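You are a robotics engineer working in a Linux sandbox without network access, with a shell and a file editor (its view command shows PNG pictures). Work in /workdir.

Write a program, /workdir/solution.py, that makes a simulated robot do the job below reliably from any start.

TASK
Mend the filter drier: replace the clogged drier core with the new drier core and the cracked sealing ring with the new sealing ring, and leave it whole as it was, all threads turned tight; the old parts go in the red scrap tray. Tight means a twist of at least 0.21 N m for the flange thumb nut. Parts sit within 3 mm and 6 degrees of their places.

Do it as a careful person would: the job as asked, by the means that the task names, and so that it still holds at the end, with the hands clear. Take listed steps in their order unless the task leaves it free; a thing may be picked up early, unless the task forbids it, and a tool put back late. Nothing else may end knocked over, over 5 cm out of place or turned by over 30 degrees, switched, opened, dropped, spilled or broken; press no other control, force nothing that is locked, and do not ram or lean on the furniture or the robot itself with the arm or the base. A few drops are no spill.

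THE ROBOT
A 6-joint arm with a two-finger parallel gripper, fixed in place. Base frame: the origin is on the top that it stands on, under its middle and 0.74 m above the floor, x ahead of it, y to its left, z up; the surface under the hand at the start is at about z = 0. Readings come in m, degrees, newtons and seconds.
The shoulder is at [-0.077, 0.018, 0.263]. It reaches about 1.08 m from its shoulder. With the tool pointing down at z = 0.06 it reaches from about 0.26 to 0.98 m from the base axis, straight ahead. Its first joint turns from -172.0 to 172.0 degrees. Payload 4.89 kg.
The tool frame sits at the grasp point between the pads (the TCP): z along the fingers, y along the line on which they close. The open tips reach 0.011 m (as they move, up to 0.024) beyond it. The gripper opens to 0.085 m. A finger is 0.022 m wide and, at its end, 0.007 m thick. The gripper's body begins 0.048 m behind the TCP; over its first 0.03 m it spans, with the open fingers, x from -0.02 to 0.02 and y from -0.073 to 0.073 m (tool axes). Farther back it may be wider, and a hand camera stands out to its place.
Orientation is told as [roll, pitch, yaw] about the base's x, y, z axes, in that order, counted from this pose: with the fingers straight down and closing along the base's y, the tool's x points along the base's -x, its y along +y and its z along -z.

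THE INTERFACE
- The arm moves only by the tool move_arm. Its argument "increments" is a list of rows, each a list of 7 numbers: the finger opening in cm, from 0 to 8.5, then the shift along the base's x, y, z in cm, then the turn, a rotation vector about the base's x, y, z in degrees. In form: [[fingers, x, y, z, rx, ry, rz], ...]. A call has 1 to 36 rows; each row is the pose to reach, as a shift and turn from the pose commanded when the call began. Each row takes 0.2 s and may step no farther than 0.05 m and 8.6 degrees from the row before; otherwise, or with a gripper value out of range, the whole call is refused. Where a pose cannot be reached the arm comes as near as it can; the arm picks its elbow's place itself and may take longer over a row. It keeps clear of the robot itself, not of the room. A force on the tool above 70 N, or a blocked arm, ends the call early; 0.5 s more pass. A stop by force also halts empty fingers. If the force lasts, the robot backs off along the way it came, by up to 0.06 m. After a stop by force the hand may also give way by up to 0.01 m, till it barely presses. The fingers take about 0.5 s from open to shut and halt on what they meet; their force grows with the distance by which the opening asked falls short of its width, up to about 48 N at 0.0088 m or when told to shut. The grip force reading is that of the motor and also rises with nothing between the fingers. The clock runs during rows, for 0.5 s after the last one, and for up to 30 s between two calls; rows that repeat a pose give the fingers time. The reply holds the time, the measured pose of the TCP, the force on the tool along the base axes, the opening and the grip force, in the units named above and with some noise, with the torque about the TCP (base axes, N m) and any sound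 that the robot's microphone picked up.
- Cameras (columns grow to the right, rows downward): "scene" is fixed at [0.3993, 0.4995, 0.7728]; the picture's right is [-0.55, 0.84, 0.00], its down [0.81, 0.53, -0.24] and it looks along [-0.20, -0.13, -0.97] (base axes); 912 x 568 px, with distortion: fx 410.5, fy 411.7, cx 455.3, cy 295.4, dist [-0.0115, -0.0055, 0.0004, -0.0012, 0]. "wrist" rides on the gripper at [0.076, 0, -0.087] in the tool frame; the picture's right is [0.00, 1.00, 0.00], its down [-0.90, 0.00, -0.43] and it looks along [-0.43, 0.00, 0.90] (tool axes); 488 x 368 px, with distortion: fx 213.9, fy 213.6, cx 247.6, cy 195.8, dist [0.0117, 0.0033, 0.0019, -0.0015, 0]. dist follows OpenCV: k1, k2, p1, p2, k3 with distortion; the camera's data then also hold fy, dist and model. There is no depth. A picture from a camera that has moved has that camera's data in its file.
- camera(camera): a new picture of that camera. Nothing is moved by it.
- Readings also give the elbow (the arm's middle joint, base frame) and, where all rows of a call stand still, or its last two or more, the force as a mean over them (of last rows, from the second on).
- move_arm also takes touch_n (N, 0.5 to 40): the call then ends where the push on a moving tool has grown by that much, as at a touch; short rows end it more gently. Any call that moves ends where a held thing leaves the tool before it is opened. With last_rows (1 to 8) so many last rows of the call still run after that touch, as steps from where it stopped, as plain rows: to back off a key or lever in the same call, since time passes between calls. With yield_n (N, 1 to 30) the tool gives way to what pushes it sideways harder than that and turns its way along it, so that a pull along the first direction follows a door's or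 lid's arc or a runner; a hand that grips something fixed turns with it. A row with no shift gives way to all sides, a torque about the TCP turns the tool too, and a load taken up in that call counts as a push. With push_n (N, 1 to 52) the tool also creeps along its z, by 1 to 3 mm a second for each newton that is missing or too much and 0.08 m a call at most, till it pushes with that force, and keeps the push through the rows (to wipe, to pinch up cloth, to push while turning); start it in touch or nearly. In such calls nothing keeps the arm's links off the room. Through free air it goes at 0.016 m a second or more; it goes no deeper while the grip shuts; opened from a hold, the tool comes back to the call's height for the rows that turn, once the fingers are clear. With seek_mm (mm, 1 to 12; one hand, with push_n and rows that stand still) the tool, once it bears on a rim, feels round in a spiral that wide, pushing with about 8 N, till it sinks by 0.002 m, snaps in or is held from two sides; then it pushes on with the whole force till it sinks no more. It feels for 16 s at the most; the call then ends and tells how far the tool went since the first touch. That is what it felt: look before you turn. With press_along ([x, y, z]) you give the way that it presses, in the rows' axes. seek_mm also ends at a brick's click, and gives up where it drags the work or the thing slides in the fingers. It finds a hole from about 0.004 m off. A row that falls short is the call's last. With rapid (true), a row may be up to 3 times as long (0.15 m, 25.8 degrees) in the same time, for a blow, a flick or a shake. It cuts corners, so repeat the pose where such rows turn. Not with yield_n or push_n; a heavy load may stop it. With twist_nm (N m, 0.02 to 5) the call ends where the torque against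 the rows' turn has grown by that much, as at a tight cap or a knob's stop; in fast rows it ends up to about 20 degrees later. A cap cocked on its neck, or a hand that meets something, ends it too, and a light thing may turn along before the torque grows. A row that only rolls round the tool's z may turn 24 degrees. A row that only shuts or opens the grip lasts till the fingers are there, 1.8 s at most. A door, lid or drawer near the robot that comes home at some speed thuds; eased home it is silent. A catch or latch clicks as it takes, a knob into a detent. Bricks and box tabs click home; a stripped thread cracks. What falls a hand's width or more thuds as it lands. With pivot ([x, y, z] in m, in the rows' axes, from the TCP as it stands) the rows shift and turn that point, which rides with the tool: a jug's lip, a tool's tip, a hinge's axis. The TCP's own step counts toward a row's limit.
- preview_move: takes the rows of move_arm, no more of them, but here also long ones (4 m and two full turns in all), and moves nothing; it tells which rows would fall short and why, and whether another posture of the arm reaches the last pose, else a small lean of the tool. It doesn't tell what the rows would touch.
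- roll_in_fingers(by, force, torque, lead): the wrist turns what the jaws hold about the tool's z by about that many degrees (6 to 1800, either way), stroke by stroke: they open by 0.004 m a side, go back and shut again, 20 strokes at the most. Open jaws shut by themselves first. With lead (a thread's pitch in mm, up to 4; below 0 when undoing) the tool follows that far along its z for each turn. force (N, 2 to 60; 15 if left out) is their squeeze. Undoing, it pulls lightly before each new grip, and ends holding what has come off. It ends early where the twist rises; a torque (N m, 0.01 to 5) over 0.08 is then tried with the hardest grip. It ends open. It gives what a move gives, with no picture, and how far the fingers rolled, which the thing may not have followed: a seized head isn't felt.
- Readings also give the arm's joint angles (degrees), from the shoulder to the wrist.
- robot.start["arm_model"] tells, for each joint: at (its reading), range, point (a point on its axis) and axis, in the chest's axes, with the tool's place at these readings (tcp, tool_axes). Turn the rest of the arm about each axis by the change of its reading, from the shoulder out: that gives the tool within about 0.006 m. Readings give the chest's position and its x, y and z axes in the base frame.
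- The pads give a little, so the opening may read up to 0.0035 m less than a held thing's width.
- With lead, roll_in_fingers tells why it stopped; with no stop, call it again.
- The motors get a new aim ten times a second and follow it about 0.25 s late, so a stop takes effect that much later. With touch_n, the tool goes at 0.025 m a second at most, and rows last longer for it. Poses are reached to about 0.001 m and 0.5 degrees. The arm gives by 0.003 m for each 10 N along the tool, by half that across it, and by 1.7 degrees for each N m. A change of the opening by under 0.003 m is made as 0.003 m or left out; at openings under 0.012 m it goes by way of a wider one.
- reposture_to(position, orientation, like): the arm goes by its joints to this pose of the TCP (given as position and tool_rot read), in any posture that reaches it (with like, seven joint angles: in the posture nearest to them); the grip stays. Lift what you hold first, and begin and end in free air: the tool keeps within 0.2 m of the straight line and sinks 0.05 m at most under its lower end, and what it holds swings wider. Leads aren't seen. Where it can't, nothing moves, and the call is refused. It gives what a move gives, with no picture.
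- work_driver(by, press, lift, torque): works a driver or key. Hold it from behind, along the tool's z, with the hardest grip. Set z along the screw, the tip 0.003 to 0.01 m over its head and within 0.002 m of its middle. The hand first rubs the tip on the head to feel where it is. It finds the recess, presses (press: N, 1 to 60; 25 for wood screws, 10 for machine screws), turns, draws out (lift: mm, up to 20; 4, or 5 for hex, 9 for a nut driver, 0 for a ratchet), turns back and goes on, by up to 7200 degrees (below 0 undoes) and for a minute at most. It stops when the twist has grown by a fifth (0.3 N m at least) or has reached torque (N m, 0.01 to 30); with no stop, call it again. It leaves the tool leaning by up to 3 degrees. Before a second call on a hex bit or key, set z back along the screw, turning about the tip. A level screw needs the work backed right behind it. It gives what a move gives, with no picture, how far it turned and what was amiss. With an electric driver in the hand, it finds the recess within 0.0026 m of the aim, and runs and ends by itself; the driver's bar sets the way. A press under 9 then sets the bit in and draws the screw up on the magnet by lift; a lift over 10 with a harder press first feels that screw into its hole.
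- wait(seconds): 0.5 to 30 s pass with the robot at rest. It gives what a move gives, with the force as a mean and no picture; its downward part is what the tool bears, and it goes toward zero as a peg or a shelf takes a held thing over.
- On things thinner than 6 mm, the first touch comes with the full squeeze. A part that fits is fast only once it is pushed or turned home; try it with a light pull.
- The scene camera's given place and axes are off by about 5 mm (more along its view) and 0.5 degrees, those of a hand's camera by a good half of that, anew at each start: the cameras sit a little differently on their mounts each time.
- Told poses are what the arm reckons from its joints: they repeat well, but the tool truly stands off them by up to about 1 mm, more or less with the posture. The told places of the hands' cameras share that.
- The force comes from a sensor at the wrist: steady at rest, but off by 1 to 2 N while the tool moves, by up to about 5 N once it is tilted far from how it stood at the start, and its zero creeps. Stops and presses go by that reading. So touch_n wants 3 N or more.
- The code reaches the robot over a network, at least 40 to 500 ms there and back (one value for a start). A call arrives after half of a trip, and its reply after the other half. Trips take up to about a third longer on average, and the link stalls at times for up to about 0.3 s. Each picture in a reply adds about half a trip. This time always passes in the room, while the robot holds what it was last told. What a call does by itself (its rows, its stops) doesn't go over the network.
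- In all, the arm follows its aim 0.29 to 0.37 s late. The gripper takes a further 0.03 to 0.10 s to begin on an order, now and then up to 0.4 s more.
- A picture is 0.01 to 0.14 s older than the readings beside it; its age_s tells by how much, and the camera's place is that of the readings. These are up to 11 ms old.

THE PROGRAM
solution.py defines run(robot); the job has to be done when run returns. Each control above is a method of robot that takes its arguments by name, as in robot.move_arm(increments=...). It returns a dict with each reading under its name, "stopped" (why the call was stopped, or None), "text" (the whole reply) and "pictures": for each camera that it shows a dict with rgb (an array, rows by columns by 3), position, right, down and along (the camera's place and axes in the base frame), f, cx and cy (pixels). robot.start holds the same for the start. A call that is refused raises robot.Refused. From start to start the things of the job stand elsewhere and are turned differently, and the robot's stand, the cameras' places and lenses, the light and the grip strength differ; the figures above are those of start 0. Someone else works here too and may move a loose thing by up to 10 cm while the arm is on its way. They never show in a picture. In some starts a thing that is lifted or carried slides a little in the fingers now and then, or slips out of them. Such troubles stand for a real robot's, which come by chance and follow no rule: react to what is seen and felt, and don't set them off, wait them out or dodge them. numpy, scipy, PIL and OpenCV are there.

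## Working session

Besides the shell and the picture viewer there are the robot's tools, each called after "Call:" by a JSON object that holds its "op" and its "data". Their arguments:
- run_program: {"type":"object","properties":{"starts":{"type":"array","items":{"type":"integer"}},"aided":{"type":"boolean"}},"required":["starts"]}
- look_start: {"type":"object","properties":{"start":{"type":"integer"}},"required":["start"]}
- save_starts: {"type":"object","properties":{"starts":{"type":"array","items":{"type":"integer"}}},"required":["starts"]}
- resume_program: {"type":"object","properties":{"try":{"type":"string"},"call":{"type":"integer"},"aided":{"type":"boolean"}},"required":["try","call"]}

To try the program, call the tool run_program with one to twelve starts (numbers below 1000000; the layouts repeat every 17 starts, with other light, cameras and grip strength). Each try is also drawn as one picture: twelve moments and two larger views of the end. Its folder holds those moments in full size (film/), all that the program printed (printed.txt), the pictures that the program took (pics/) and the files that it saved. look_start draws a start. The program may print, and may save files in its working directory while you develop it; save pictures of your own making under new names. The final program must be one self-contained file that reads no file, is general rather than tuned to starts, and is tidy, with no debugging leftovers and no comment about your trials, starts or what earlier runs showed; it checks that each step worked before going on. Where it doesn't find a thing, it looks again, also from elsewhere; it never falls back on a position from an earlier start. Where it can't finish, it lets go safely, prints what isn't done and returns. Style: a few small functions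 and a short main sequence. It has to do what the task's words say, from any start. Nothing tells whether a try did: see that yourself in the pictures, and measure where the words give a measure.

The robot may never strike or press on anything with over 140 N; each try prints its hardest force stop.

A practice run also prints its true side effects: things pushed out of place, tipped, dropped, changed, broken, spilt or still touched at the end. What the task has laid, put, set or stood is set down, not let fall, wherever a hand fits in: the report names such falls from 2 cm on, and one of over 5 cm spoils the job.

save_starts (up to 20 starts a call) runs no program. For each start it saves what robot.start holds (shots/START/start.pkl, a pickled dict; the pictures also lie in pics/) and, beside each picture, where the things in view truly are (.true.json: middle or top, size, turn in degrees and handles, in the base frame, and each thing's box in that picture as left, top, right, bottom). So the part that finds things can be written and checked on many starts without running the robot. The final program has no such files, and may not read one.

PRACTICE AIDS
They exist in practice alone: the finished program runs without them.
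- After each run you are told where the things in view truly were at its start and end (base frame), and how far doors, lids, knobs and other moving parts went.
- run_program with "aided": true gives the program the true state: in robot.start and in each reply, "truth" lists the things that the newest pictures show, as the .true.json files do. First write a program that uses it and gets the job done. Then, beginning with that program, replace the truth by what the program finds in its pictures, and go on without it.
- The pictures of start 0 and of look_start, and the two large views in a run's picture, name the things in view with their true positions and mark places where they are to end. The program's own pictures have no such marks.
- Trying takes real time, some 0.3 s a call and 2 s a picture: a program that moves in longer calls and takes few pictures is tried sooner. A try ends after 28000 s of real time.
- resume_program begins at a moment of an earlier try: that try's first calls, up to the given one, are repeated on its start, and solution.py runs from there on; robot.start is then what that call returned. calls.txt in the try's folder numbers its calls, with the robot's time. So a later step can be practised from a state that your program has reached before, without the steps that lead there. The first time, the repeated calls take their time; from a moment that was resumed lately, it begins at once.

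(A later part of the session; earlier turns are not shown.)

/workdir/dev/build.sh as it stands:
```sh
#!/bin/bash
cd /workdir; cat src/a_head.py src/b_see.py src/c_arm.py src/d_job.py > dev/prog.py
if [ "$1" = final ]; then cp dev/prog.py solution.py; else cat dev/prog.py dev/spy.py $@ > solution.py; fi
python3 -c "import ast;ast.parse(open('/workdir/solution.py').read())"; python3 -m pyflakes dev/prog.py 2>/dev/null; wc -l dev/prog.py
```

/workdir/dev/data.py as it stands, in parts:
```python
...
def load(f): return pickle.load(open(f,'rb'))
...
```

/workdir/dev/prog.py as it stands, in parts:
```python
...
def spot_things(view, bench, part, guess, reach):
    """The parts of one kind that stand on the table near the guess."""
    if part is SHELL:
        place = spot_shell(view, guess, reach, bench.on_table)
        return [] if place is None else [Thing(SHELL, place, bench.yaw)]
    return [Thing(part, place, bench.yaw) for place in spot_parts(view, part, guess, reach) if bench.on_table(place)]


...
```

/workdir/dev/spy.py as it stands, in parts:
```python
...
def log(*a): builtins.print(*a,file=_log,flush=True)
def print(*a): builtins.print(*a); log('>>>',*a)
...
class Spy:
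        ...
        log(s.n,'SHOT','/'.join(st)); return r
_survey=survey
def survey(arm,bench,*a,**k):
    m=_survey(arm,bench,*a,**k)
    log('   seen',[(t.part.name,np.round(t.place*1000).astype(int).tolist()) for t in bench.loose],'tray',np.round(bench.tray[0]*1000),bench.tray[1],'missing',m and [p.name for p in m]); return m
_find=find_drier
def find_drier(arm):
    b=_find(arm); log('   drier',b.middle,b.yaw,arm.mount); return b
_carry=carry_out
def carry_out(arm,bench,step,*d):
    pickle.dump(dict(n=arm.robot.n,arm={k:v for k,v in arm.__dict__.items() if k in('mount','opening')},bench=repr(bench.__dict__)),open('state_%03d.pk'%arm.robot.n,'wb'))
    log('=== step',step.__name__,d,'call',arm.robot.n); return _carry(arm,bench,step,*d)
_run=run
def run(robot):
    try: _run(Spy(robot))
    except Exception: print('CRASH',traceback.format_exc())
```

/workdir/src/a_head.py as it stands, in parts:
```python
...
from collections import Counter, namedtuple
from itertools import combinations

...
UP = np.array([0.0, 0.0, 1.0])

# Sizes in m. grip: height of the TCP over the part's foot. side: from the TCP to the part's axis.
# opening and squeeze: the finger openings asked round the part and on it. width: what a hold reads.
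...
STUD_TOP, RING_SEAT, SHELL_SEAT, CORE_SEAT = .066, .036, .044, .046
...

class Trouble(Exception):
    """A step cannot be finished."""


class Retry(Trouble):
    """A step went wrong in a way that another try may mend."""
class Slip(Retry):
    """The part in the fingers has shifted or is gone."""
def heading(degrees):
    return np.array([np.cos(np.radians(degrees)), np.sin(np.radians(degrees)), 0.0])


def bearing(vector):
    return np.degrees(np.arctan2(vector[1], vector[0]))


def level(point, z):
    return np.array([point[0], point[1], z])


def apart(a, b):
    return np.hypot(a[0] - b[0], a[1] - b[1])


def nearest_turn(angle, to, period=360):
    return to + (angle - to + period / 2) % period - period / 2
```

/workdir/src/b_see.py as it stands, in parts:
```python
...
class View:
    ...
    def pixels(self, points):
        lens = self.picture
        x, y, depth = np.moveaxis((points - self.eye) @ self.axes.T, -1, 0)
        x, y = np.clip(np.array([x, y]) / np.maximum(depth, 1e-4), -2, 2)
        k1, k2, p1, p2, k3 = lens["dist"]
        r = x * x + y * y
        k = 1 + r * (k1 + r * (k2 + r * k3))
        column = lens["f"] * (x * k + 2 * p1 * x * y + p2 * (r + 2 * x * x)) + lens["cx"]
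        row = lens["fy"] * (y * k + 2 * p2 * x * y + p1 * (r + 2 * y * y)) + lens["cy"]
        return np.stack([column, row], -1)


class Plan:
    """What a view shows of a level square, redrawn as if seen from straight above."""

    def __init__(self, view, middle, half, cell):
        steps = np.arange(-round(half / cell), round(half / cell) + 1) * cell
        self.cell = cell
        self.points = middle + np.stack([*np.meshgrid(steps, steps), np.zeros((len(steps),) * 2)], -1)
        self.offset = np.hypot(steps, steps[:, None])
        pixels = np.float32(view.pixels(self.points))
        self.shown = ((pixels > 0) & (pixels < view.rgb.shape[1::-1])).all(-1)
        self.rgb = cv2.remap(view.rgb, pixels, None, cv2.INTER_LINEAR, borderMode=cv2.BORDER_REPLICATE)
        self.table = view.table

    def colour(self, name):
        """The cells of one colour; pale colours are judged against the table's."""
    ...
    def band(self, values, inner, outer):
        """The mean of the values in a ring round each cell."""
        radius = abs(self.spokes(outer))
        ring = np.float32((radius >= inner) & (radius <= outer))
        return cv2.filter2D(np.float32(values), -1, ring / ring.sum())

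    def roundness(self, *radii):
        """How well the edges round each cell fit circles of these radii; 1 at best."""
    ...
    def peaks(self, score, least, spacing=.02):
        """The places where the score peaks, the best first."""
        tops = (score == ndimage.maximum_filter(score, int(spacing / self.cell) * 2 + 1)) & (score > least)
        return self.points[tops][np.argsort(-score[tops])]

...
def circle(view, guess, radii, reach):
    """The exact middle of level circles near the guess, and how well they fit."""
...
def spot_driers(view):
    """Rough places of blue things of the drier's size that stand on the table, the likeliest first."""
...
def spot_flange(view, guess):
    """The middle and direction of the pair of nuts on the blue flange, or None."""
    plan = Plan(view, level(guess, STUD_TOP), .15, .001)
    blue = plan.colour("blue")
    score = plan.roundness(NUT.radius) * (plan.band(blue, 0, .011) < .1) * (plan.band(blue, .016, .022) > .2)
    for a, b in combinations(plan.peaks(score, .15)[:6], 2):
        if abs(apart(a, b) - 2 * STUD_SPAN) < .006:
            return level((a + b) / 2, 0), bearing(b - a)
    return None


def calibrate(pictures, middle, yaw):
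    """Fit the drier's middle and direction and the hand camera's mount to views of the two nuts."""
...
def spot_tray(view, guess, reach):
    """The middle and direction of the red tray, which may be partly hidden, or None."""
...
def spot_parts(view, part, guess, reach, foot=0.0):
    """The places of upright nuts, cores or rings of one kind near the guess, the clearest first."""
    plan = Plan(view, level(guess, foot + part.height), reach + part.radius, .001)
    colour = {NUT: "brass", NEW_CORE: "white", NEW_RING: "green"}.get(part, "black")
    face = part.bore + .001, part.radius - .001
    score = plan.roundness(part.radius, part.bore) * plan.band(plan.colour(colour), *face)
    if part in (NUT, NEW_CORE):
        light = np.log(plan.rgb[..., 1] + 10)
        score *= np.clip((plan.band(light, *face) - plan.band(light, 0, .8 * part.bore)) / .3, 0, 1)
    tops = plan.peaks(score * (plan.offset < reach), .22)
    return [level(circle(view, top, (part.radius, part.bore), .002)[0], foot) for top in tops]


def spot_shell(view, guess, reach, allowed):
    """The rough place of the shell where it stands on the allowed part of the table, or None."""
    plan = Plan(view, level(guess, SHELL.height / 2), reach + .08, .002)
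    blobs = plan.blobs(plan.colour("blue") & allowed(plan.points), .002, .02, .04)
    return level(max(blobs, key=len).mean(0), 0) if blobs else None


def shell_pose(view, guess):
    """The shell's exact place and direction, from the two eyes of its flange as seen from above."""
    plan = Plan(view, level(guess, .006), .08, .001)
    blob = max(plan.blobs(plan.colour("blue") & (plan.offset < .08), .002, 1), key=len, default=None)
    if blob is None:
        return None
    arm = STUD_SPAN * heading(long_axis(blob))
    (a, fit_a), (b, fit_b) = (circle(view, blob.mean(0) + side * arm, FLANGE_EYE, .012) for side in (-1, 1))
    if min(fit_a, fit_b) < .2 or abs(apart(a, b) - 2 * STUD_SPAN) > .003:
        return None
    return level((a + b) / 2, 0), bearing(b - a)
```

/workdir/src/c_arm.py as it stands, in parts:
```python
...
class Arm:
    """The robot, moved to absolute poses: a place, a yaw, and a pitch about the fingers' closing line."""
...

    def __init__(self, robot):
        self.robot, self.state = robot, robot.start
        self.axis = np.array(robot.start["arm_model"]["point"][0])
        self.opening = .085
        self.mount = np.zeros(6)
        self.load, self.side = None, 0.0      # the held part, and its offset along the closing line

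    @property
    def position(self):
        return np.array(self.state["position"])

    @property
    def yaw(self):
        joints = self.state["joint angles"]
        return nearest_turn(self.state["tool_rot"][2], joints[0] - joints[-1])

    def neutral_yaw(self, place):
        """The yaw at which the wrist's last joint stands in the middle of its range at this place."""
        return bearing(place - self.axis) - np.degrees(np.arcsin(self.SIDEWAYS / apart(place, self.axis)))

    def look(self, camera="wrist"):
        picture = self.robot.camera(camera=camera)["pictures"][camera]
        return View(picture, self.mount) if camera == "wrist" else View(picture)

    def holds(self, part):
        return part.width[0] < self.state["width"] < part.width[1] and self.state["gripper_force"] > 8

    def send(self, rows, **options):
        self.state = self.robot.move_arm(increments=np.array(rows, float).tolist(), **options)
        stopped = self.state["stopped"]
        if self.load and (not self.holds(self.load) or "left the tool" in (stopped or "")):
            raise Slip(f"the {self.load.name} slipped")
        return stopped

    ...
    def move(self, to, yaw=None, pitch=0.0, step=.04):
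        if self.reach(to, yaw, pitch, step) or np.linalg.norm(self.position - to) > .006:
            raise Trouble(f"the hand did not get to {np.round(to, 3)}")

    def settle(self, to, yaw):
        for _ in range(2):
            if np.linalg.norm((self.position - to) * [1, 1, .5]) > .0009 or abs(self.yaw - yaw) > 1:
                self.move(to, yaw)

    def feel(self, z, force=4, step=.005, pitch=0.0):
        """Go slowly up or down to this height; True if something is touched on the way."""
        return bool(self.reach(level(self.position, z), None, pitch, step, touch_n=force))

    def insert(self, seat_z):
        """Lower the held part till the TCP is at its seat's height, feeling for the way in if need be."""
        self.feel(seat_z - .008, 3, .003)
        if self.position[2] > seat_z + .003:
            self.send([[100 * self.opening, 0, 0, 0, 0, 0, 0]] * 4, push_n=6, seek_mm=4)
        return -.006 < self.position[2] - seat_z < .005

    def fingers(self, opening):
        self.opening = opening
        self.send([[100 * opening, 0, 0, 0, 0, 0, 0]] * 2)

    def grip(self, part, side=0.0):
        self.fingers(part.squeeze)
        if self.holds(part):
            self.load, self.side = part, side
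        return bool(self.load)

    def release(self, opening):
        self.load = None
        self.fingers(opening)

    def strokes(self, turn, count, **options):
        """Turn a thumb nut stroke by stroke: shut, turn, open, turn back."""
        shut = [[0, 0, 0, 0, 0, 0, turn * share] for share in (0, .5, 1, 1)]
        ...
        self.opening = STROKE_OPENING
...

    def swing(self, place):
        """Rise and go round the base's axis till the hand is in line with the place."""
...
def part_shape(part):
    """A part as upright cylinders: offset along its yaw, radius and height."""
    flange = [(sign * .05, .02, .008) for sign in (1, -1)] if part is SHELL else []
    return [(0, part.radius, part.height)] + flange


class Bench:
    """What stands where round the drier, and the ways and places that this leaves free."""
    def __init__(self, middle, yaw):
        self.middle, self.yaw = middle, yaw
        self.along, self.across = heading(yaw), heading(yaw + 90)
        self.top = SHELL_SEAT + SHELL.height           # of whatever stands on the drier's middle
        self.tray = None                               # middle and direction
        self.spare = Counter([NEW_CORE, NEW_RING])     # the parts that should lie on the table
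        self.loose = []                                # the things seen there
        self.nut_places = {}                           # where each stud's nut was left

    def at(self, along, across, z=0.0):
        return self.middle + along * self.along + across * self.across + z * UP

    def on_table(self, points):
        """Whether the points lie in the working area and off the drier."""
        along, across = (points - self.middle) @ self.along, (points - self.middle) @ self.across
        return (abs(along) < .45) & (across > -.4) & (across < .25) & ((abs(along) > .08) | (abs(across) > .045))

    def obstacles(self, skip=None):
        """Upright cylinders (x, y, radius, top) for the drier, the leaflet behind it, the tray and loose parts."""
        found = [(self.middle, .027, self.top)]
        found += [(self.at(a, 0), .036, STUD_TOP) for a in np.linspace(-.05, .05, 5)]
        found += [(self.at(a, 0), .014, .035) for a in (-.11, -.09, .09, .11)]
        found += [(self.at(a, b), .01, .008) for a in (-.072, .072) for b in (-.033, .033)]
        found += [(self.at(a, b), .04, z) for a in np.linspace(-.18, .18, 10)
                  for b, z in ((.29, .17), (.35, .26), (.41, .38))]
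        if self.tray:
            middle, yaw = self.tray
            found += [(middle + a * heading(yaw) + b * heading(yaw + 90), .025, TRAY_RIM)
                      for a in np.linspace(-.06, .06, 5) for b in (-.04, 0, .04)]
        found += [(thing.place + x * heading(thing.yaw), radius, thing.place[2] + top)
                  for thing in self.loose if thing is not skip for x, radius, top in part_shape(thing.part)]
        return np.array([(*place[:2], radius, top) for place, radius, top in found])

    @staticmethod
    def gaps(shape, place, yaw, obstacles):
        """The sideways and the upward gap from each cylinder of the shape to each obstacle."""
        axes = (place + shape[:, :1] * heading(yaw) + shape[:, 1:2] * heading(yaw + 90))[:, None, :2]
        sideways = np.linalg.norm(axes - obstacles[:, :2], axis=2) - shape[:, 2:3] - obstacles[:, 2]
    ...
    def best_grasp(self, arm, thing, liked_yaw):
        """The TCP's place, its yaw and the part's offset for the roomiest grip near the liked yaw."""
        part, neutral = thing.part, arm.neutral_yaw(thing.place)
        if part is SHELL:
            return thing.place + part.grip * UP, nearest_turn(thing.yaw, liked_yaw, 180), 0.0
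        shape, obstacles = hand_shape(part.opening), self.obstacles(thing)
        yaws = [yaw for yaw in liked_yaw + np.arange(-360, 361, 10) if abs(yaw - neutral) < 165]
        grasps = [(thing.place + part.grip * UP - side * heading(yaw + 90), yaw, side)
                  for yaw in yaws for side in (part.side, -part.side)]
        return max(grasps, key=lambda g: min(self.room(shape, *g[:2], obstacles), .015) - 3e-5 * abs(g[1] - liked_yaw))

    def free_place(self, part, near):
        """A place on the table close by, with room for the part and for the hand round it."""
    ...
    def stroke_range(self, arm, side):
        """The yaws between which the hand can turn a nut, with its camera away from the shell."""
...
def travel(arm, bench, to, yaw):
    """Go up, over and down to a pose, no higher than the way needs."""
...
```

View /workdir/m1.png

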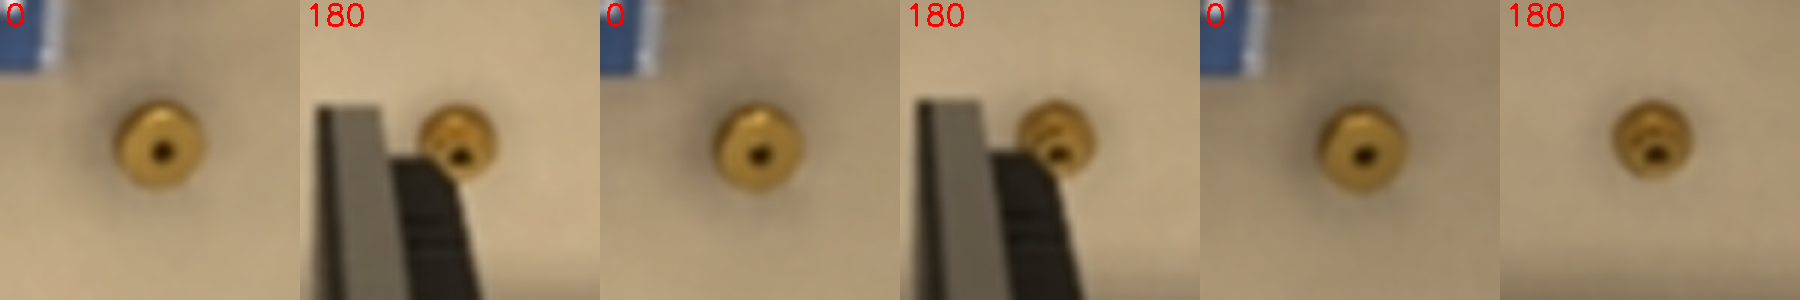

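```bash
cd /workdir && cp -r src src_v1 && python3 - <<'E'
import re
def sub(path, old, new):
    s=open(path).read(); assert s.count(old)==1,(path,old,s.count(old)); open(path,'w').write(s.replace(old,new))
a='src/a_head.py'
s=open(a).read()
i=s.index('# Sizes in m.'); j=s.index('class Trouble')
s=s[:i]+'''# Sizes in m. seat: height of the part's foot on the drier. grip: height of the TCP over the foot.
# side: from the TCP to the part's axis. opening and squeeze: the finger openings asked round the
# part and on it. width: what a good hold reads.
Part = namedtuple("Part", "name colour radius bore height seat grip side opening squeeze width")
NUT = Part("thumb nut", "brass", .014, .0037, .016, .054, .027, 0, .040, 0, (.024, .033))
SHELL = Part("shell", "blue", .032, 0, .118, .044, .081, 0, .070, 0, (.048, .055))
NEW_CORE = Part("new core", "white", .0185, .0073, .075, .046, .056, 0, .060, 0, (.034, .043))
OLD_CORE = NEW_CORE._replace(name="clogged core", colour="black")
NEW_RING = Part("new ring", "green", .0275, .021, .008, .036, .028, .0235, .020, .006, (.0075, .015))
OLD_RING = NEW_RING._replace(name="cracked ring", colour="black")
SQUASHED_RING = OLD_RING._replace(radius=.036, grip=.027, side=0, opening=.065, squeeze=.024, width=(.025, .06))
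ALL_PARTS = Counter([NUT, NUT, SHELL, NEW_CORE, OLD_CORE, NEW_RING, OLD_RING])

STUD_SPAN, STUD_TOP = .056, .066                   # from the drier's middle to each stud, and their height
TRAY_SIZE, TRAY_FLOOR, TRAY_RIM = (.17, .13), .004, .03
FLANGE_EYE = .012, .0045                           # radii of the flange's round ends and of their holes
THREAD_TURNS = 6
NUT_GRIP, STROKE_OPENING = .081, .036              # the TCP's height and the fingers' opening at a seated nut
HIGH = .42                                         # a height of the TCP that clears everything on the table
TRIES = 6
TIGHT = .36                                        # N m, with a margin over what is asked


@dataclass(eq=False)
class Thing:
    """A part where it stands: the place of its foot, and its direction."""
    part: Part
    place: np.ndarray
    yaw: float


'''+s[j:]
s=s.replace('from itertools','from dataclasses import dataclass\nfrom itertools')
open(a,'w').write(s)
b='src/b_see.py'
sub(b,'''pair of nuts on the blue flange, or None."""''','''pair of nuts on the flange, or None."""''')
sub(b,'''    blue = plan.colour("blue")
    score = plan.roundness(NUT.radius) * (plan.band(blue, 0, .011) < .1) * (plan.band(blue, .016, .022) > .2)
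    for a, b in combinations(plan.peaks(score, .15)[:6], 2):''','''    for a, b in combinations(plan.peaks(plan.roundness(NUT.radius), .3)[:6], 2):''')
sub(b,'''    colour = {NUT: "brass", NEW_CORE: "white", NEW_RING: "green"}.get(part, "black")
''','')
sub(b,'plan.band(plan.colour(colour), *face)','plan.band(plan.colour(part.colour), *face)')
sub(b,'''def spot_shell(view, guess, reach, allowed):
    """The rough place of the shell where it stands on the allowed part of the table, or None."""
    plan = Plan(view, level(guess, SHELL.height / 2), reach + .08, .002)
    blobs = plan.blobs(plan.colour("blue") & allowed(plan.points), .002, .02, .04)
    return level(max(blobs, key=len).mean(0), 0) if blobs else None
''','''def spot_shell(view, guess, reach, allowed):
    """The rough places of shells that stand, wholly in view, on the allowed part of the table."""
    plan = Plan(view, level(guess, SHELL.height / 2), reach + .08, .002)
    middles = [blob.mean(0) for blob in plan.blobs(plan.colour("blue") & allowed(plan.points), .002, .02, .04)]
    return [level(middle, 0) for middle in middles if view.shows(middle, 45)]
''')
sub(b,'''        return np.stack([column, row], -1)
''','''        return np.stack([column, row], -1)

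    def shows(self, points, margin=0):
        pixels = self.pixels(points)
        return ((pixels > margin) & (pixels + margin < self.rgb.shape[1::-1])).all(-1)
''')
sub(b,'''        pixels = np.float32(view.pixels(self.points))
        self.shown = ((pixels > 0) & (pixels < view.rgb.shape[1::-1])).all(-1)
''','''        self.shown = view.shows(self.points)
        pixels = np.float32(view.pixels(self.points))
''')
c='src/c_arm.py'
s=open(c).read()
i=s.index("        self.top = SHELL_SEAT"); j=s.index("    def on_table")
s=s[:i]+'''        self.tray = None                               # middle and direction
        self.fixed = [Thing(part, self.seat(part, side), yaw)        # known to be on the drier or in the tray
                      for part, side in ((NUT, -1), (NUT, 1), (SHELL, 0), (OLD_CORE, 0), (OLD_RING, 0))]
        self.loose = []                                # the other parts, as last seen
        self.nut_places = {side: self.seat(NUT, side) for side in (-1, 1)}      # where each was left
        self.turns = {-1: 0.0, 1: 0.0}                 # how far each nut has been undone

    def at(self, along, across, z=0.0):
        return self.middle + along * self.along + across * self.across + z * UP

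    def seat(self, part, side=0):
        return self.at(side * STUD_SPAN, 0, part.seat)

    def on_seat(self, part, side=0):
        """The thing of this kind that sits on or near its seat, if any."""
        things = [thing for thing in self.fixed + self.loose if thing.part is part]
        return next((thing for thing in things if apart(thing.place, self.seat(part, side)) < .02), None)

    def fitted(self, part, side=0):
        return self.on_seat(part, side) in self.fixed

    def scrapped(self, part):
        middle, yaw = self.tray
        offsets = [thing.place - middle for thing in self.loose if thing.part is part]
        seen = any(abs(o @ heading(yaw)) < TRAY_SIZE[0] / 2 and abs(o @ heading(yaw + 90)) < TRAY_SIZE[1] / 2
                   for o in offsets)
        return seen or any(thing.part is part and thing.place[2] == TRAY_FLOOR for thing in self.fixed)

    def forget(self, thing):
        self.fixed = [other for other in self.fixed if other is not thing]
        self.loose = [other for other in self.loose if other is not thing]

'''+s[j:]
s=s.replace('''        found = [(self.middle, .027, self.top)]
        found += [(self.at(a, 0), .036''','''        found = [(self.at(a, 0), .036''')
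s=s.replace("for thing in self.loose if thing is not skip for x, radius, top in part_shape(thing.part)]","for thing in self.fixed + self.loose if thing is not skip for x, radius, top in part_shape(thing.part)]")
s=s.replace('''    flange = [(sign * .05, .02, .008) for sign in (1, -1)] if part is SHELL else []
    return [(0, part.radius, part.height)] + flange
''','''    if part is SHELL:
        return [(0, .026, part.height), (0, part.radius, .008), (-.05, .02, .008), (.05, .02, .008)]
    return [(0, part.radius, part.height)]
''')
s=s.replace("the leaflet behind it, the tray and loose parts","the leaflet behind it, the tray and the parts")
open(c,'w').write(s)
E
cat > src/d_job.py <<'E'
# ---------------------------------------------------------------- finding

def measure_drier(arm, guess):
    """Look the guess over from above; if it is the drier, measure it and the hand camera on its nuts."""
    arm.swing(guess)
    for back in (.08, .03, .12):
        yaw = arm.neutral_yaw(guess) + 90
        arm.move(level(guess + back * heading(yaw), HIGH), yaw)
        view = arm.look()
        flange = spot_flange(view, guess)
        if flange:
            break
        guess = min(spot_driers(view), key=lambda place: apart(place, guess), default=guess)
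    else:
        return None
    rough = Bench(flange[0], nearest_turn(flange[1], arm.neutral_yaw(guess), 180))
    pictures = []
    for across, turn in ((.04, 90), (-.04, 90), (-.04, -90), (.04, -90)):
        arm.move(rough.at(0, across, .2), rough.yaw + turn)
        pictures.append(arm.look().picture)
    fit = calibrate(pictures, rough.middle, rough.yaw)
    if fit is None:
        return None
    middle, yaw, arm.mount = fit
    return Bench(middle, yaw)


def find_drier(arm):
    for direction in (None, 0, 45, 90, -45, -90):
        if direction is not None:
            lookout = level(.55 * heading(direction), HIGH)
            arm.swing(lookout)
            arm.move(lookout, arm.neutral_yaw(lookout))
        for camera in ("scene", "wrist"):
            for guess in spot_driers(arm.look(camera))[:1]:
                bench = measure_drier(arm, guess)
                if bench:
                    return bench
    raise Trouble("the drier is not to be seen")


def spot_things(view, bench, part):
    """The parts of one kind that stand on the table or have come to rest on their seats."""
    if part is SHELL:
        places = spot_shell(view, bench.middle, .45, bench.on_table)
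        if Plan(view, bench.at(0, 0, .15), .01, .002).colour("blue").mean() > .3:
            places = places or [bench.seat(SHELL)]
    else:
        places = [place for place in spot_parts(view, part, bench.middle, .45) if bench.on_table(place)]
        for side in (-1, 1) if part is NUT else (0,):
            places += spot_parts(view, part, bench.seat(part, side), .016, part.seat)
    return [Thing(part, place, bench.yaw) for place in places]


def survey(arm, bench):
    """Find the tray and the loose parts afresh, from further places while some are missing."""
    turn = 90 if arm.yaw > bench.yaw else -90
    missing, tray, seen = ALL_PARTS - Counter(thing.part for thing in bench.fixed), None, []
    for along, across, turn in ((0, -turn / 3000, turn), (0, turn / 3000, -turn),
                                (-.16, 0, -turn), (.16, 0, -turn), (0, -.15, 90)):
        travel(arm, bench, bench.at(along, across, .33), bench.yaw + turn)
        view = arm.look()
        tray = tray or spot_tray(view, bench.middle, .4)
        for part in +missing:
            for thing in spot_things(view, bench, part):
                known = [other.place for other in bench.fixed + seen if other.part is part]
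                if missing[part] and all(apart(thing.place, place) > .025 for place in known):
                    seen.append(thing)
                    missing[part] -= 1
        if tray and not +missing:
            break
    bench.tray, bench.loose = tray, seen
    if not tray:
        raise Trouble("the scrap tray is not to be seen")


# ---------------------------------------------------------------- picking up and putting down

def loose_one(bench, part):
    for thing in bench.loose:
        if thing.part is part:
            return thing
    raise Trouble(f"the {part.name} is not to be seen")


def look_closer(arm, bench, thing, liked_yaw):
    """Hover over a loose thing and measure it; returns how far it was from where it was thought to be."""
    place, yaw, _ = bench.best_grasp(arm, thing, liked_yaw)
    before = thing.place
    if thing.part is SHELL:
        travel(arm, bench, level(place + arm.CAMERA_BEHIND * heading(yaw), .2), yaw)
        poses = shell_poses(arm.look(), before)
    else:
        travel(arm, bench, level(place, before[2] + thing.part.height + .075), yaw)
        poses = [(found, thing.yaw) for found in spot_parts(arm.look(), thing.part, before, .05, before[2])]
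    if not poses:
        raise Retry(f"the {thing.part.name} is not where it was")
    thing.place, thing.yaw = min(poses, key=lambda pose: apart(pose[0], before))
    return apart(thing.place, before)


def still_there(view, thing, yaw):
    mark, radii = thing.place + thing.part.height * UP, (thing.part.radius, thing.part.bore)
    if thing.part is SHELL:
        mark, radii = thing.place - STUD_SPAN * heading(yaw) + .006 * UP, FLANGE_EYE
    seen, fit = circle(view, mark, radii, .006)
    return fit > .14 and apart(seen, mark) < .0025


def pick_up(arm, bench, thing, liked_yaw):
    """Measure a loose thing from close by and grip it."""
    part = thing.part
    arm.fingers(part.opening)
    for _ in range(3):
        if look_closer(arm, bench, thing, liked_yaw) < .008:
            break
    place, yaw, side = bench.best_grasp(arm, thing, liked_yaw)
    above = level(place, thing.place[2] + part.height + .04)
    travel(arm, bench, above, yaw)
    arm.settle(above, yaw)
    if not still_there(arm.look(), thing, yaw) or arm.feel(place[2]) or not arm.grip(part, side):
        raise Retry(f"the {part.name} was not gripped")
    bench.forget(thing)


def grip_on_drier(arm, bench, thing, part, z, yaw):
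    """Come down round a thing on the drier and grip it as that part, with the TCP at this height."""
    arm.fingers(part.opening)
    above = level(thing.place, max(part.seat + part.height + .025, z + .02))
    travel(arm, bench, above, yaw)
    arm.settle(above, yaw)
    if arm.feel(z) or not arm.grip(part):
        raise Retry(f"the {part.name} was not gripped")
    bench.forget(thing)


def take(arm, bench, part):
    """Grip a core or the shell, be it on the drier or on the table."""
    thing = bench.on_seat(part)
    if thing:
        grip_on_drier(arm, bench, thing, part, part.seat + part.grip, bench.yaw)
    else:
        pick_up(arm, bench, loose_one(bench, part), bench.yaw)


def draw_off(arm, z, force):
    """Lift the held part off its seat, but do not force it."""
    part = arm.load
    if arm.feel(z, force):
        arm.release(part.opening)
        raise Trouble(f"the {part.name} does not come off")


def set_down(arm, floor=0.0):
    """Lower the held part till it stands on the floor below, let go and rise."""
    part = arm.load
    arm.move(level(arm.position, min(arm.position[2], floor + part.grip + .018)))
    arm.feel(floor + part.grip - .004 - .008 * (part.height > .01), 3, .003)
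    arm.release(part.opening)
    arm.move(level(arm.position, floor + part.height + .05))


def park(arm, bench):
    """Stand the held part on a free place of the table."""
    part = arm.load
    place = bench.free_place(part, arm.position)
    yaw = bench.best_grasp(arm, Thing(part, place, bench.yaw), arm.yaw)[1]
    travel(arm, bench, level(place - arm.side * heading(yaw + 90), part.grip + .018), yaw)
    set_down(arm)
    bench.loose.append(Thing(part, place, yaw))
    return place


def let_go(arm, bench):
    """Leave the hand empty and clear, without dropping what it still holds."""
    if arm.load and arm.gripping:
        arm.load = arm.load._replace(width=(0, .085))
        try:
            park(arm, bench)
        except Slip:
            pass
    arm.release(max(arm.opening, arm.state["width"] + .008 * arm.gripping))
    arm.move(level(arm.position, max(arm.position[2], .2)))
    arm.fingers(.06)


def scrap(arm, bench, part, along):
    """Set the held part down in the tray, so far along it from its middle."""
    for _ in range(3):
        middle, yaw = bench.tray
        place = middle + along * heading(nearest_turn(yaw, bench.yaw, 180))
        travel(arm, bench, level(place - arm.side * heading(arm.yaw + 90), TRAY_RIM + part.grip + .02), arm.yaw)
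        bench.tray = spot_tray(arm.look(), middle, .12) or bench.tray
        if apart(bench.tray[0], middle) < .015:
            break
    set_down(arm, TRAY_FLOOR)
    bench.fixed.append(Thing(part, level(place, TRAY_FLOOR), bench.yaw))


def seen_home(arm, bench, part):
    """Look whether a ring or a core sits right in its seat."""
    arm.move(bench.at(0, 0, part.seat + part.height + .066), bench.yaw)
    arm.fingers(.065)
    places = spot_parts(arm.look(), part, bench.middle, .02, part.seat)
    return bool(places) and apart(places[0], bench.middle) < .0025


# ---------------------------------------------------------------- the steps

def take_nut_off(arm, bench, side):
    stud, nut = bench.seat(NUT, side), bench.on_seat(NUT, side)
    low, high = bench.stroke_range(arm, side)
    arm.fingers(STROKE_OPENING)
    travel(arm, bench, level(stud, .12), low)
    arm.settle(level(stud, .1), low)
    while bench.turns[side] < THREAD_TURNS + 3:
        place = level(stud, NUT_GRIP + .004 * min(bench.turns[side] / 5, 1))
        if arm.position[2] > place[2] + .005 and arm.feel(place[2]):
            raise Retry("the fingers did not get round the nut")
        arm.settle(place, low)
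        if bench.turns[side] > THREAD_TURNS + .2:
            if not arm.grip(NUT):
                raise Retry("the nut was not gripped")
            bench.forget(nut)
            arm.move(arm.position, (low + high) / 2)
            if not arm.feel(STUD_TOP + NUT.grip + .006, 6, .002):
                arm.move(level(bench.at(side * .1, 0), arm.position[2]))
                bench.nut_places[side] = park(arm, bench)
                return
            bench.fixed.append(nut)
            arm.release(STROKE_OPENING)
            arm.move(place, low)
        if arm.strokes(high - low, 4):
            raise Retry("a stroke on the nut was blocked")
        bench.turns[side] += 4 * min(high - low, 45) / 360
    raise Trouble("the nut does not come off")


def take_shell_off(arm, bench):
    take(arm, bench, SHELL)
    draw_off(arm, STUD_TOP + SHELL.grip + .004, 25)
    arm.move(level(arm.position, OLD_CORE.seat + OLD_CORE.height + SHELL.grip + .012), step=.02)
    park(arm, bench)


def scrap_core(arm, bench):
    take(arm, bench, OLD_CORE)
    if arm.position[2] > OLD_CORE.seat + OLD_CORE.grip / 2:
        draw_off(arm, STUD_TOP + OLD_CORE.grip + .012, 38)
    scrap(arm, bench, OLD_CORE, .04)


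def scrap_ring(arm, bench):
    ring = bench.on_seat(OLD_RING)
    if ring:
        grip_on_drier(arm, bench, ring, SQUASHED_RING, OLD_RING.seat + .021, bench.yaw)
        arm.move(level(arm.position, STUD_TOP + SQUASHED_RING.grip + .012), step=.005)
    else:
        pick_up(arm, bench, loose_one(bench, OLD_RING), bench.yaw)
    scrap(arm, bench, OLD_RING, -.035)


def fit_ring(arm, bench):
    ring = bench.on_seat(NEW_RING)
    if ring:
        for yaw in (bench.yaw + 90, bench.yaw):              # a pinch each way centres it, and it drops home
            arm.fingers(.08)
            travel(arm, bench, bench.at(0, 0, .09), yaw)
            arm.feel(NEW_RING.seat + .023)
            arm.fingers(2 * NEW_RING.radius)
            arm.fingers(.065)
        bench.forget(ring)
    else:
        pick_up(arm, bench, loose_one(bench, NEW_RING), bench.yaw)
        above = bench.at(0, -.96 * arm.side, STUD_TOP + NEW_RING.grip + .006)
        travel(arm, bench, above, bench.yaw)
        arm.settle(above, bench.yaw)
        arm.feel(.075, 3, .002)
        arm.release(.014)
        arm.move(level(arm.position, .11))
    if not seen_home(arm, bench, NEW_RING):
        raise Retry("the new ring is not in its seat")
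    bench.fixed.append(Thing(NEW_RING, bench.seat(NEW_RING), bench.yaw))


def fit_core(arm, bench):
    take(arm, bench, NEW_CORE)
    above = bench.at(0, 0, STUD_TOP + NEW_CORE.grip + .01)
    travel(arm, bench, above, bench.yaw)
    arm.settle(above, bench.yaw)
    top = arm.position + (NEW_CORE.height - NEW_CORE.grip) * UP
    if apart(circle(arm.look(), top, (NEW_CORE.radius, NEW_CORE.bore), .015)[0], top) > .0035:
        raise Slip("the new core has shifted in the fingers")
    if not arm.insert(NEW_CORE.seat + NEW_CORE.grip):
        raise Retry("the new core does not go onto its spigot")
    arm.release(NEW_CORE.opening)
    if not seen_home(arm, bench, NEW_CORE):
        raise Retry("the new core is not in its seat")
    bench.fixed.append(Thing(NEW_CORE, bench.seat(NEW_CORE), bench.yaw))


def fit_shell(arm, bench):
    take(arm, bench, SHELL)
    above = bench.at(0, 0, NEW_CORE.seat + NEW_CORE.height + SHELL.grip + .008)
    travel(arm, bench, above, bench.yaw)
    arm.settle(above, bench.yaw)
    arm.feel(STUD_TOP + SHELL.grip + .004)
    if not arm.insert(SHELL.seat + SHELL.grip):
        raise Retry("the shell does not go onto its studs")
    arm.release(SHELL.opening)
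    bench.fixed.append(Thing(SHELL, bench.seat(SHELL), bench.yaw))


def tighten(arm, stud, low, high):
    """Inch a seated nut on till the wrist feels the full twist; True if it is tight."""
    arm.fingers(STROKE_OPENING)
    arm.settle(level(stud, NUT_GRIP), arm.yaw if arm.yaw > low + 20 else min(arm.yaw + 45, high))
    zero, twist = arm.state["ft_torque"][2], 0.0
    arm.fingers(0)
    while twist < TIGHT and arm.yaw > low + 1:
        arm.send([[0, 0, 0, 0, 0, 0, -2.5]])
        twist = max(twist, arm.state["ft_torque"][2] - zero)
    arm.fingers(STROKE_OPENING)
    return twist > .8 * TIGHT


def fit_nut(arm, bench, side):
    stud, places = bench.seat(NUT, side), bench.nut_places
    low, high = bench.stroke_range(arm, side)
    nut = bench.on_seat(NUT, side)
    if nut:
        grip_on_drier(arm, bench, nut, NUT, NUT_GRIP + .004, high)
    else:
        nuts = [thing for thing in bench.loose if thing.part is NUT] or [loose_one(bench, NUT)]
        pick_up(arm, bench, min(nuts, key=lambda n: apart(n.place, places[side]) - apart(n.place, places[-side])), high)
        travel(arm, bench, bench.at(side * .1, 0, STUD_TOP + NUT.grip + .006), high)
    arm.settle(level(stud, STUD_TOP + NUT.grip + .006), high)
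    if not arm.insert(NUT_GRIP + .004):
        raise Retry("the nut does not go onto its stud")
    arm.load = None
    arm.strokes(low - high, 1)
    for turns in np.arange(0, THREAD_TURNS + 3, 4 * min(high - low, 45) / 360):
        arm.settle(level(stud, NUT_GRIP + .004 * max(1 - turns / 4, 0)), high)
        if arm.strokes(low - high, 4, twist_nm=.15) and tighten(arm, stud, low, high):
            break
    else:
        raise Trouble("the nut does not get tight")
    if turns < THREAD_TURNS - 2:
        raise Trouble("the nut binds before it is down")
    bench.fixed.append(Thing(NUT, stud, bench.yaw))


STEPS = [
    ("take the near nut off", partial(take_nut_off, side=-1), lambda bench: not bench.on_seat(NUT, -1)),
    ("take the far nut off", partial(take_nut_off, side=1), lambda bench: not bench.on_seat(NUT, 1)),
    ("take the shell off", take_shell_off, lambda bench: not bench.on_seat(SHELL)),
    ("scrap the clogged core", scrap_core, lambda bench: bench.scrapped(OLD_CORE)),
    ("scrap the cracked ring", scrap_ring, lambda bench: bench.scrapped(OLD_RING)),
    ("fit the new ring", fit_ring, lambda bench: bench.fitted(NEW_RING)),
    ("fit the new core", fit_core, lambda bench: bench.fitted(NEW_CORE)),
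    ("fit the shell", fit_shell, lambda bench: bench.fitted(SHELL)),
    ("tighten the far nut", partial(fit_nut, side=1), lambda bench: bench.fitted(NUT, 1)),
    ("tighten the near nut", partial(fit_nut, side=-1), lambda bench: bench.fitted(NUT, -1)),
]


def carry_out(arm, bench, action, is_done):
    """Do one step and look the bench over; after a mishap the step is taken up again."""
    for _ in range(TRIES):
        try:
            action(arm, bench)
        except Retry as mishap:
            print(f"Trying again: {mishap}.")
            let_go(arm, bench)
        survey(arm, bench)
        if is_done(bench):
            return
    raise Trouble("it went wrong at every try")


def run(robot):
    arm, bench, steps = Arm(robot), None, list(STEPS)
    try:
        bench = find_drier(arm)
        survey(arm, bench)
        while steps:
            carry_out(arm, bench, *steps[0][1:])
            steps.pop(0)
        print("Done: the drier is mended and the old parts are in the scrap tray.")
    except (Trouble, robot.Refused) as trouble:
        print(f"Not done ({trouble}): " + ", ".join(step[0] for step in steps) + ".")
    if bench:
        try:
            let_go(arm, bench)
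        except (Trouble, robot.Refused) as trouble:
            print(f"Not clear of the work: {trouble}.")
E
python3 - <<'E'
def sub(path, old, new):
    s=open(path).read(); assert s.count(old)==1,(path,old,s.count(old)); open(path,'w').write(s.replace(old,new))
sub('/workdir/src/a_head.py','from itertools','from functools import partial\nfrom itertools')
b='/workdir/src/b_see.py'
sub(b,'def shell_pose(','def shell_poses(')
sub(b,'''    if blob is None:
        return None
''','''    if blob is None:
        return []
''')
sub(b,'''> .003:
        return None
    return level((a + b) / 2, 0), bearing(b - a)''','''> .003:
        return []
    return [(level((a + b) / 2, 0), bearing(b - a))]''')
c='/workdir/src/c_arm.py'
sub(c,'''    def holds(self, part):
        return part.width[0] < self.state["width"] < part.width[1] and self.state["gripper_force"] > 8
''','''    @property
    def gripping(self):
        return self.state["width"] > self.opening + .001 and self.state["gripper_force"] > 8

    def holds(self, part):
        return self.gripping and part.width[0] < self.state["width"] < part.width[1]
''')
sub(c,'if part is SHELL:\n        return [(0, .026','if part.name == SHELL.name:\n        return [(0, .026')
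sub(c,'        if part is SHELL:\n            return thing.place','        if part.name == SHELL.name:\n            return thing.place')
sub(c,'''    def fingers(self, opening):
        self.opening = opening
''','''    def fingers(self, opening):
        self.opening = opening = min(opening, .085)
''')
s=open('/workdir/dev/spy.py').read()
i=s.index('_survey=survey')
s=s[:i]+'''_survey=survey
def survey(arm,bench,*a,**k):
    _survey(arm,bench,*a,**k)
    log('   seen',[(t.part.name,np.round(t.place*1000).astype(int).tolist(),getattr(t,'tilt','')) for t in bench.loose],'tray',np.round(bench.tray[0]*1000),bench.tray[1],'missing',[p.name for p in ALL_PARTS-Counter(t.part for t in bench.fixed+bench.loose)])
_find=find_drier
def find_drier(arm):
    b=_find(arm); log('   drier',b.middle,b.yaw,arm.mount); return b
_carry=carry_out
def carry_out(arm,bench,step,*d):
    T=lambda L:[(t.part.name,t.place.tolist(),t.yaw) for t in L]
    name=[x[0] for x in STEPS if x[1] is step][0]
    pickle.dump(dict(n=arm.robot.n,mount=arm.mount,opening=arm.opening,middle=bench.middle,yaw=bench.yaw,fixed=T(bench.fixed),nut_places=bench.nut_places,turns=bench.turns,step=name),open('state_%03d.pk'%arm.robot.n,'wb'))
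    log('=== step',name,'call',arm.robot.n); return _carry(arm,bench,step,*d)
_run=run
def run(robot):
    try: _run(Spy(robot))
    except Exception: print('CRASH',traceback.format_exc())
'''
open('/workdir/dev/spy.py','w').write(s)
E
cd /workdir && dev/build.sh; grep -n "SEAT" dev/prog.py
```

```text
918 dev/prog.py
```

```bash
cd /workdir && sed -i 's/TRAY_RIM + part.grip + .02), arm.yaw/TRAY_RIM + part.grip + .03), arm.yaw/' src/d_job.py && dev/build.sh
```

```text
918 dev/prog.py
```

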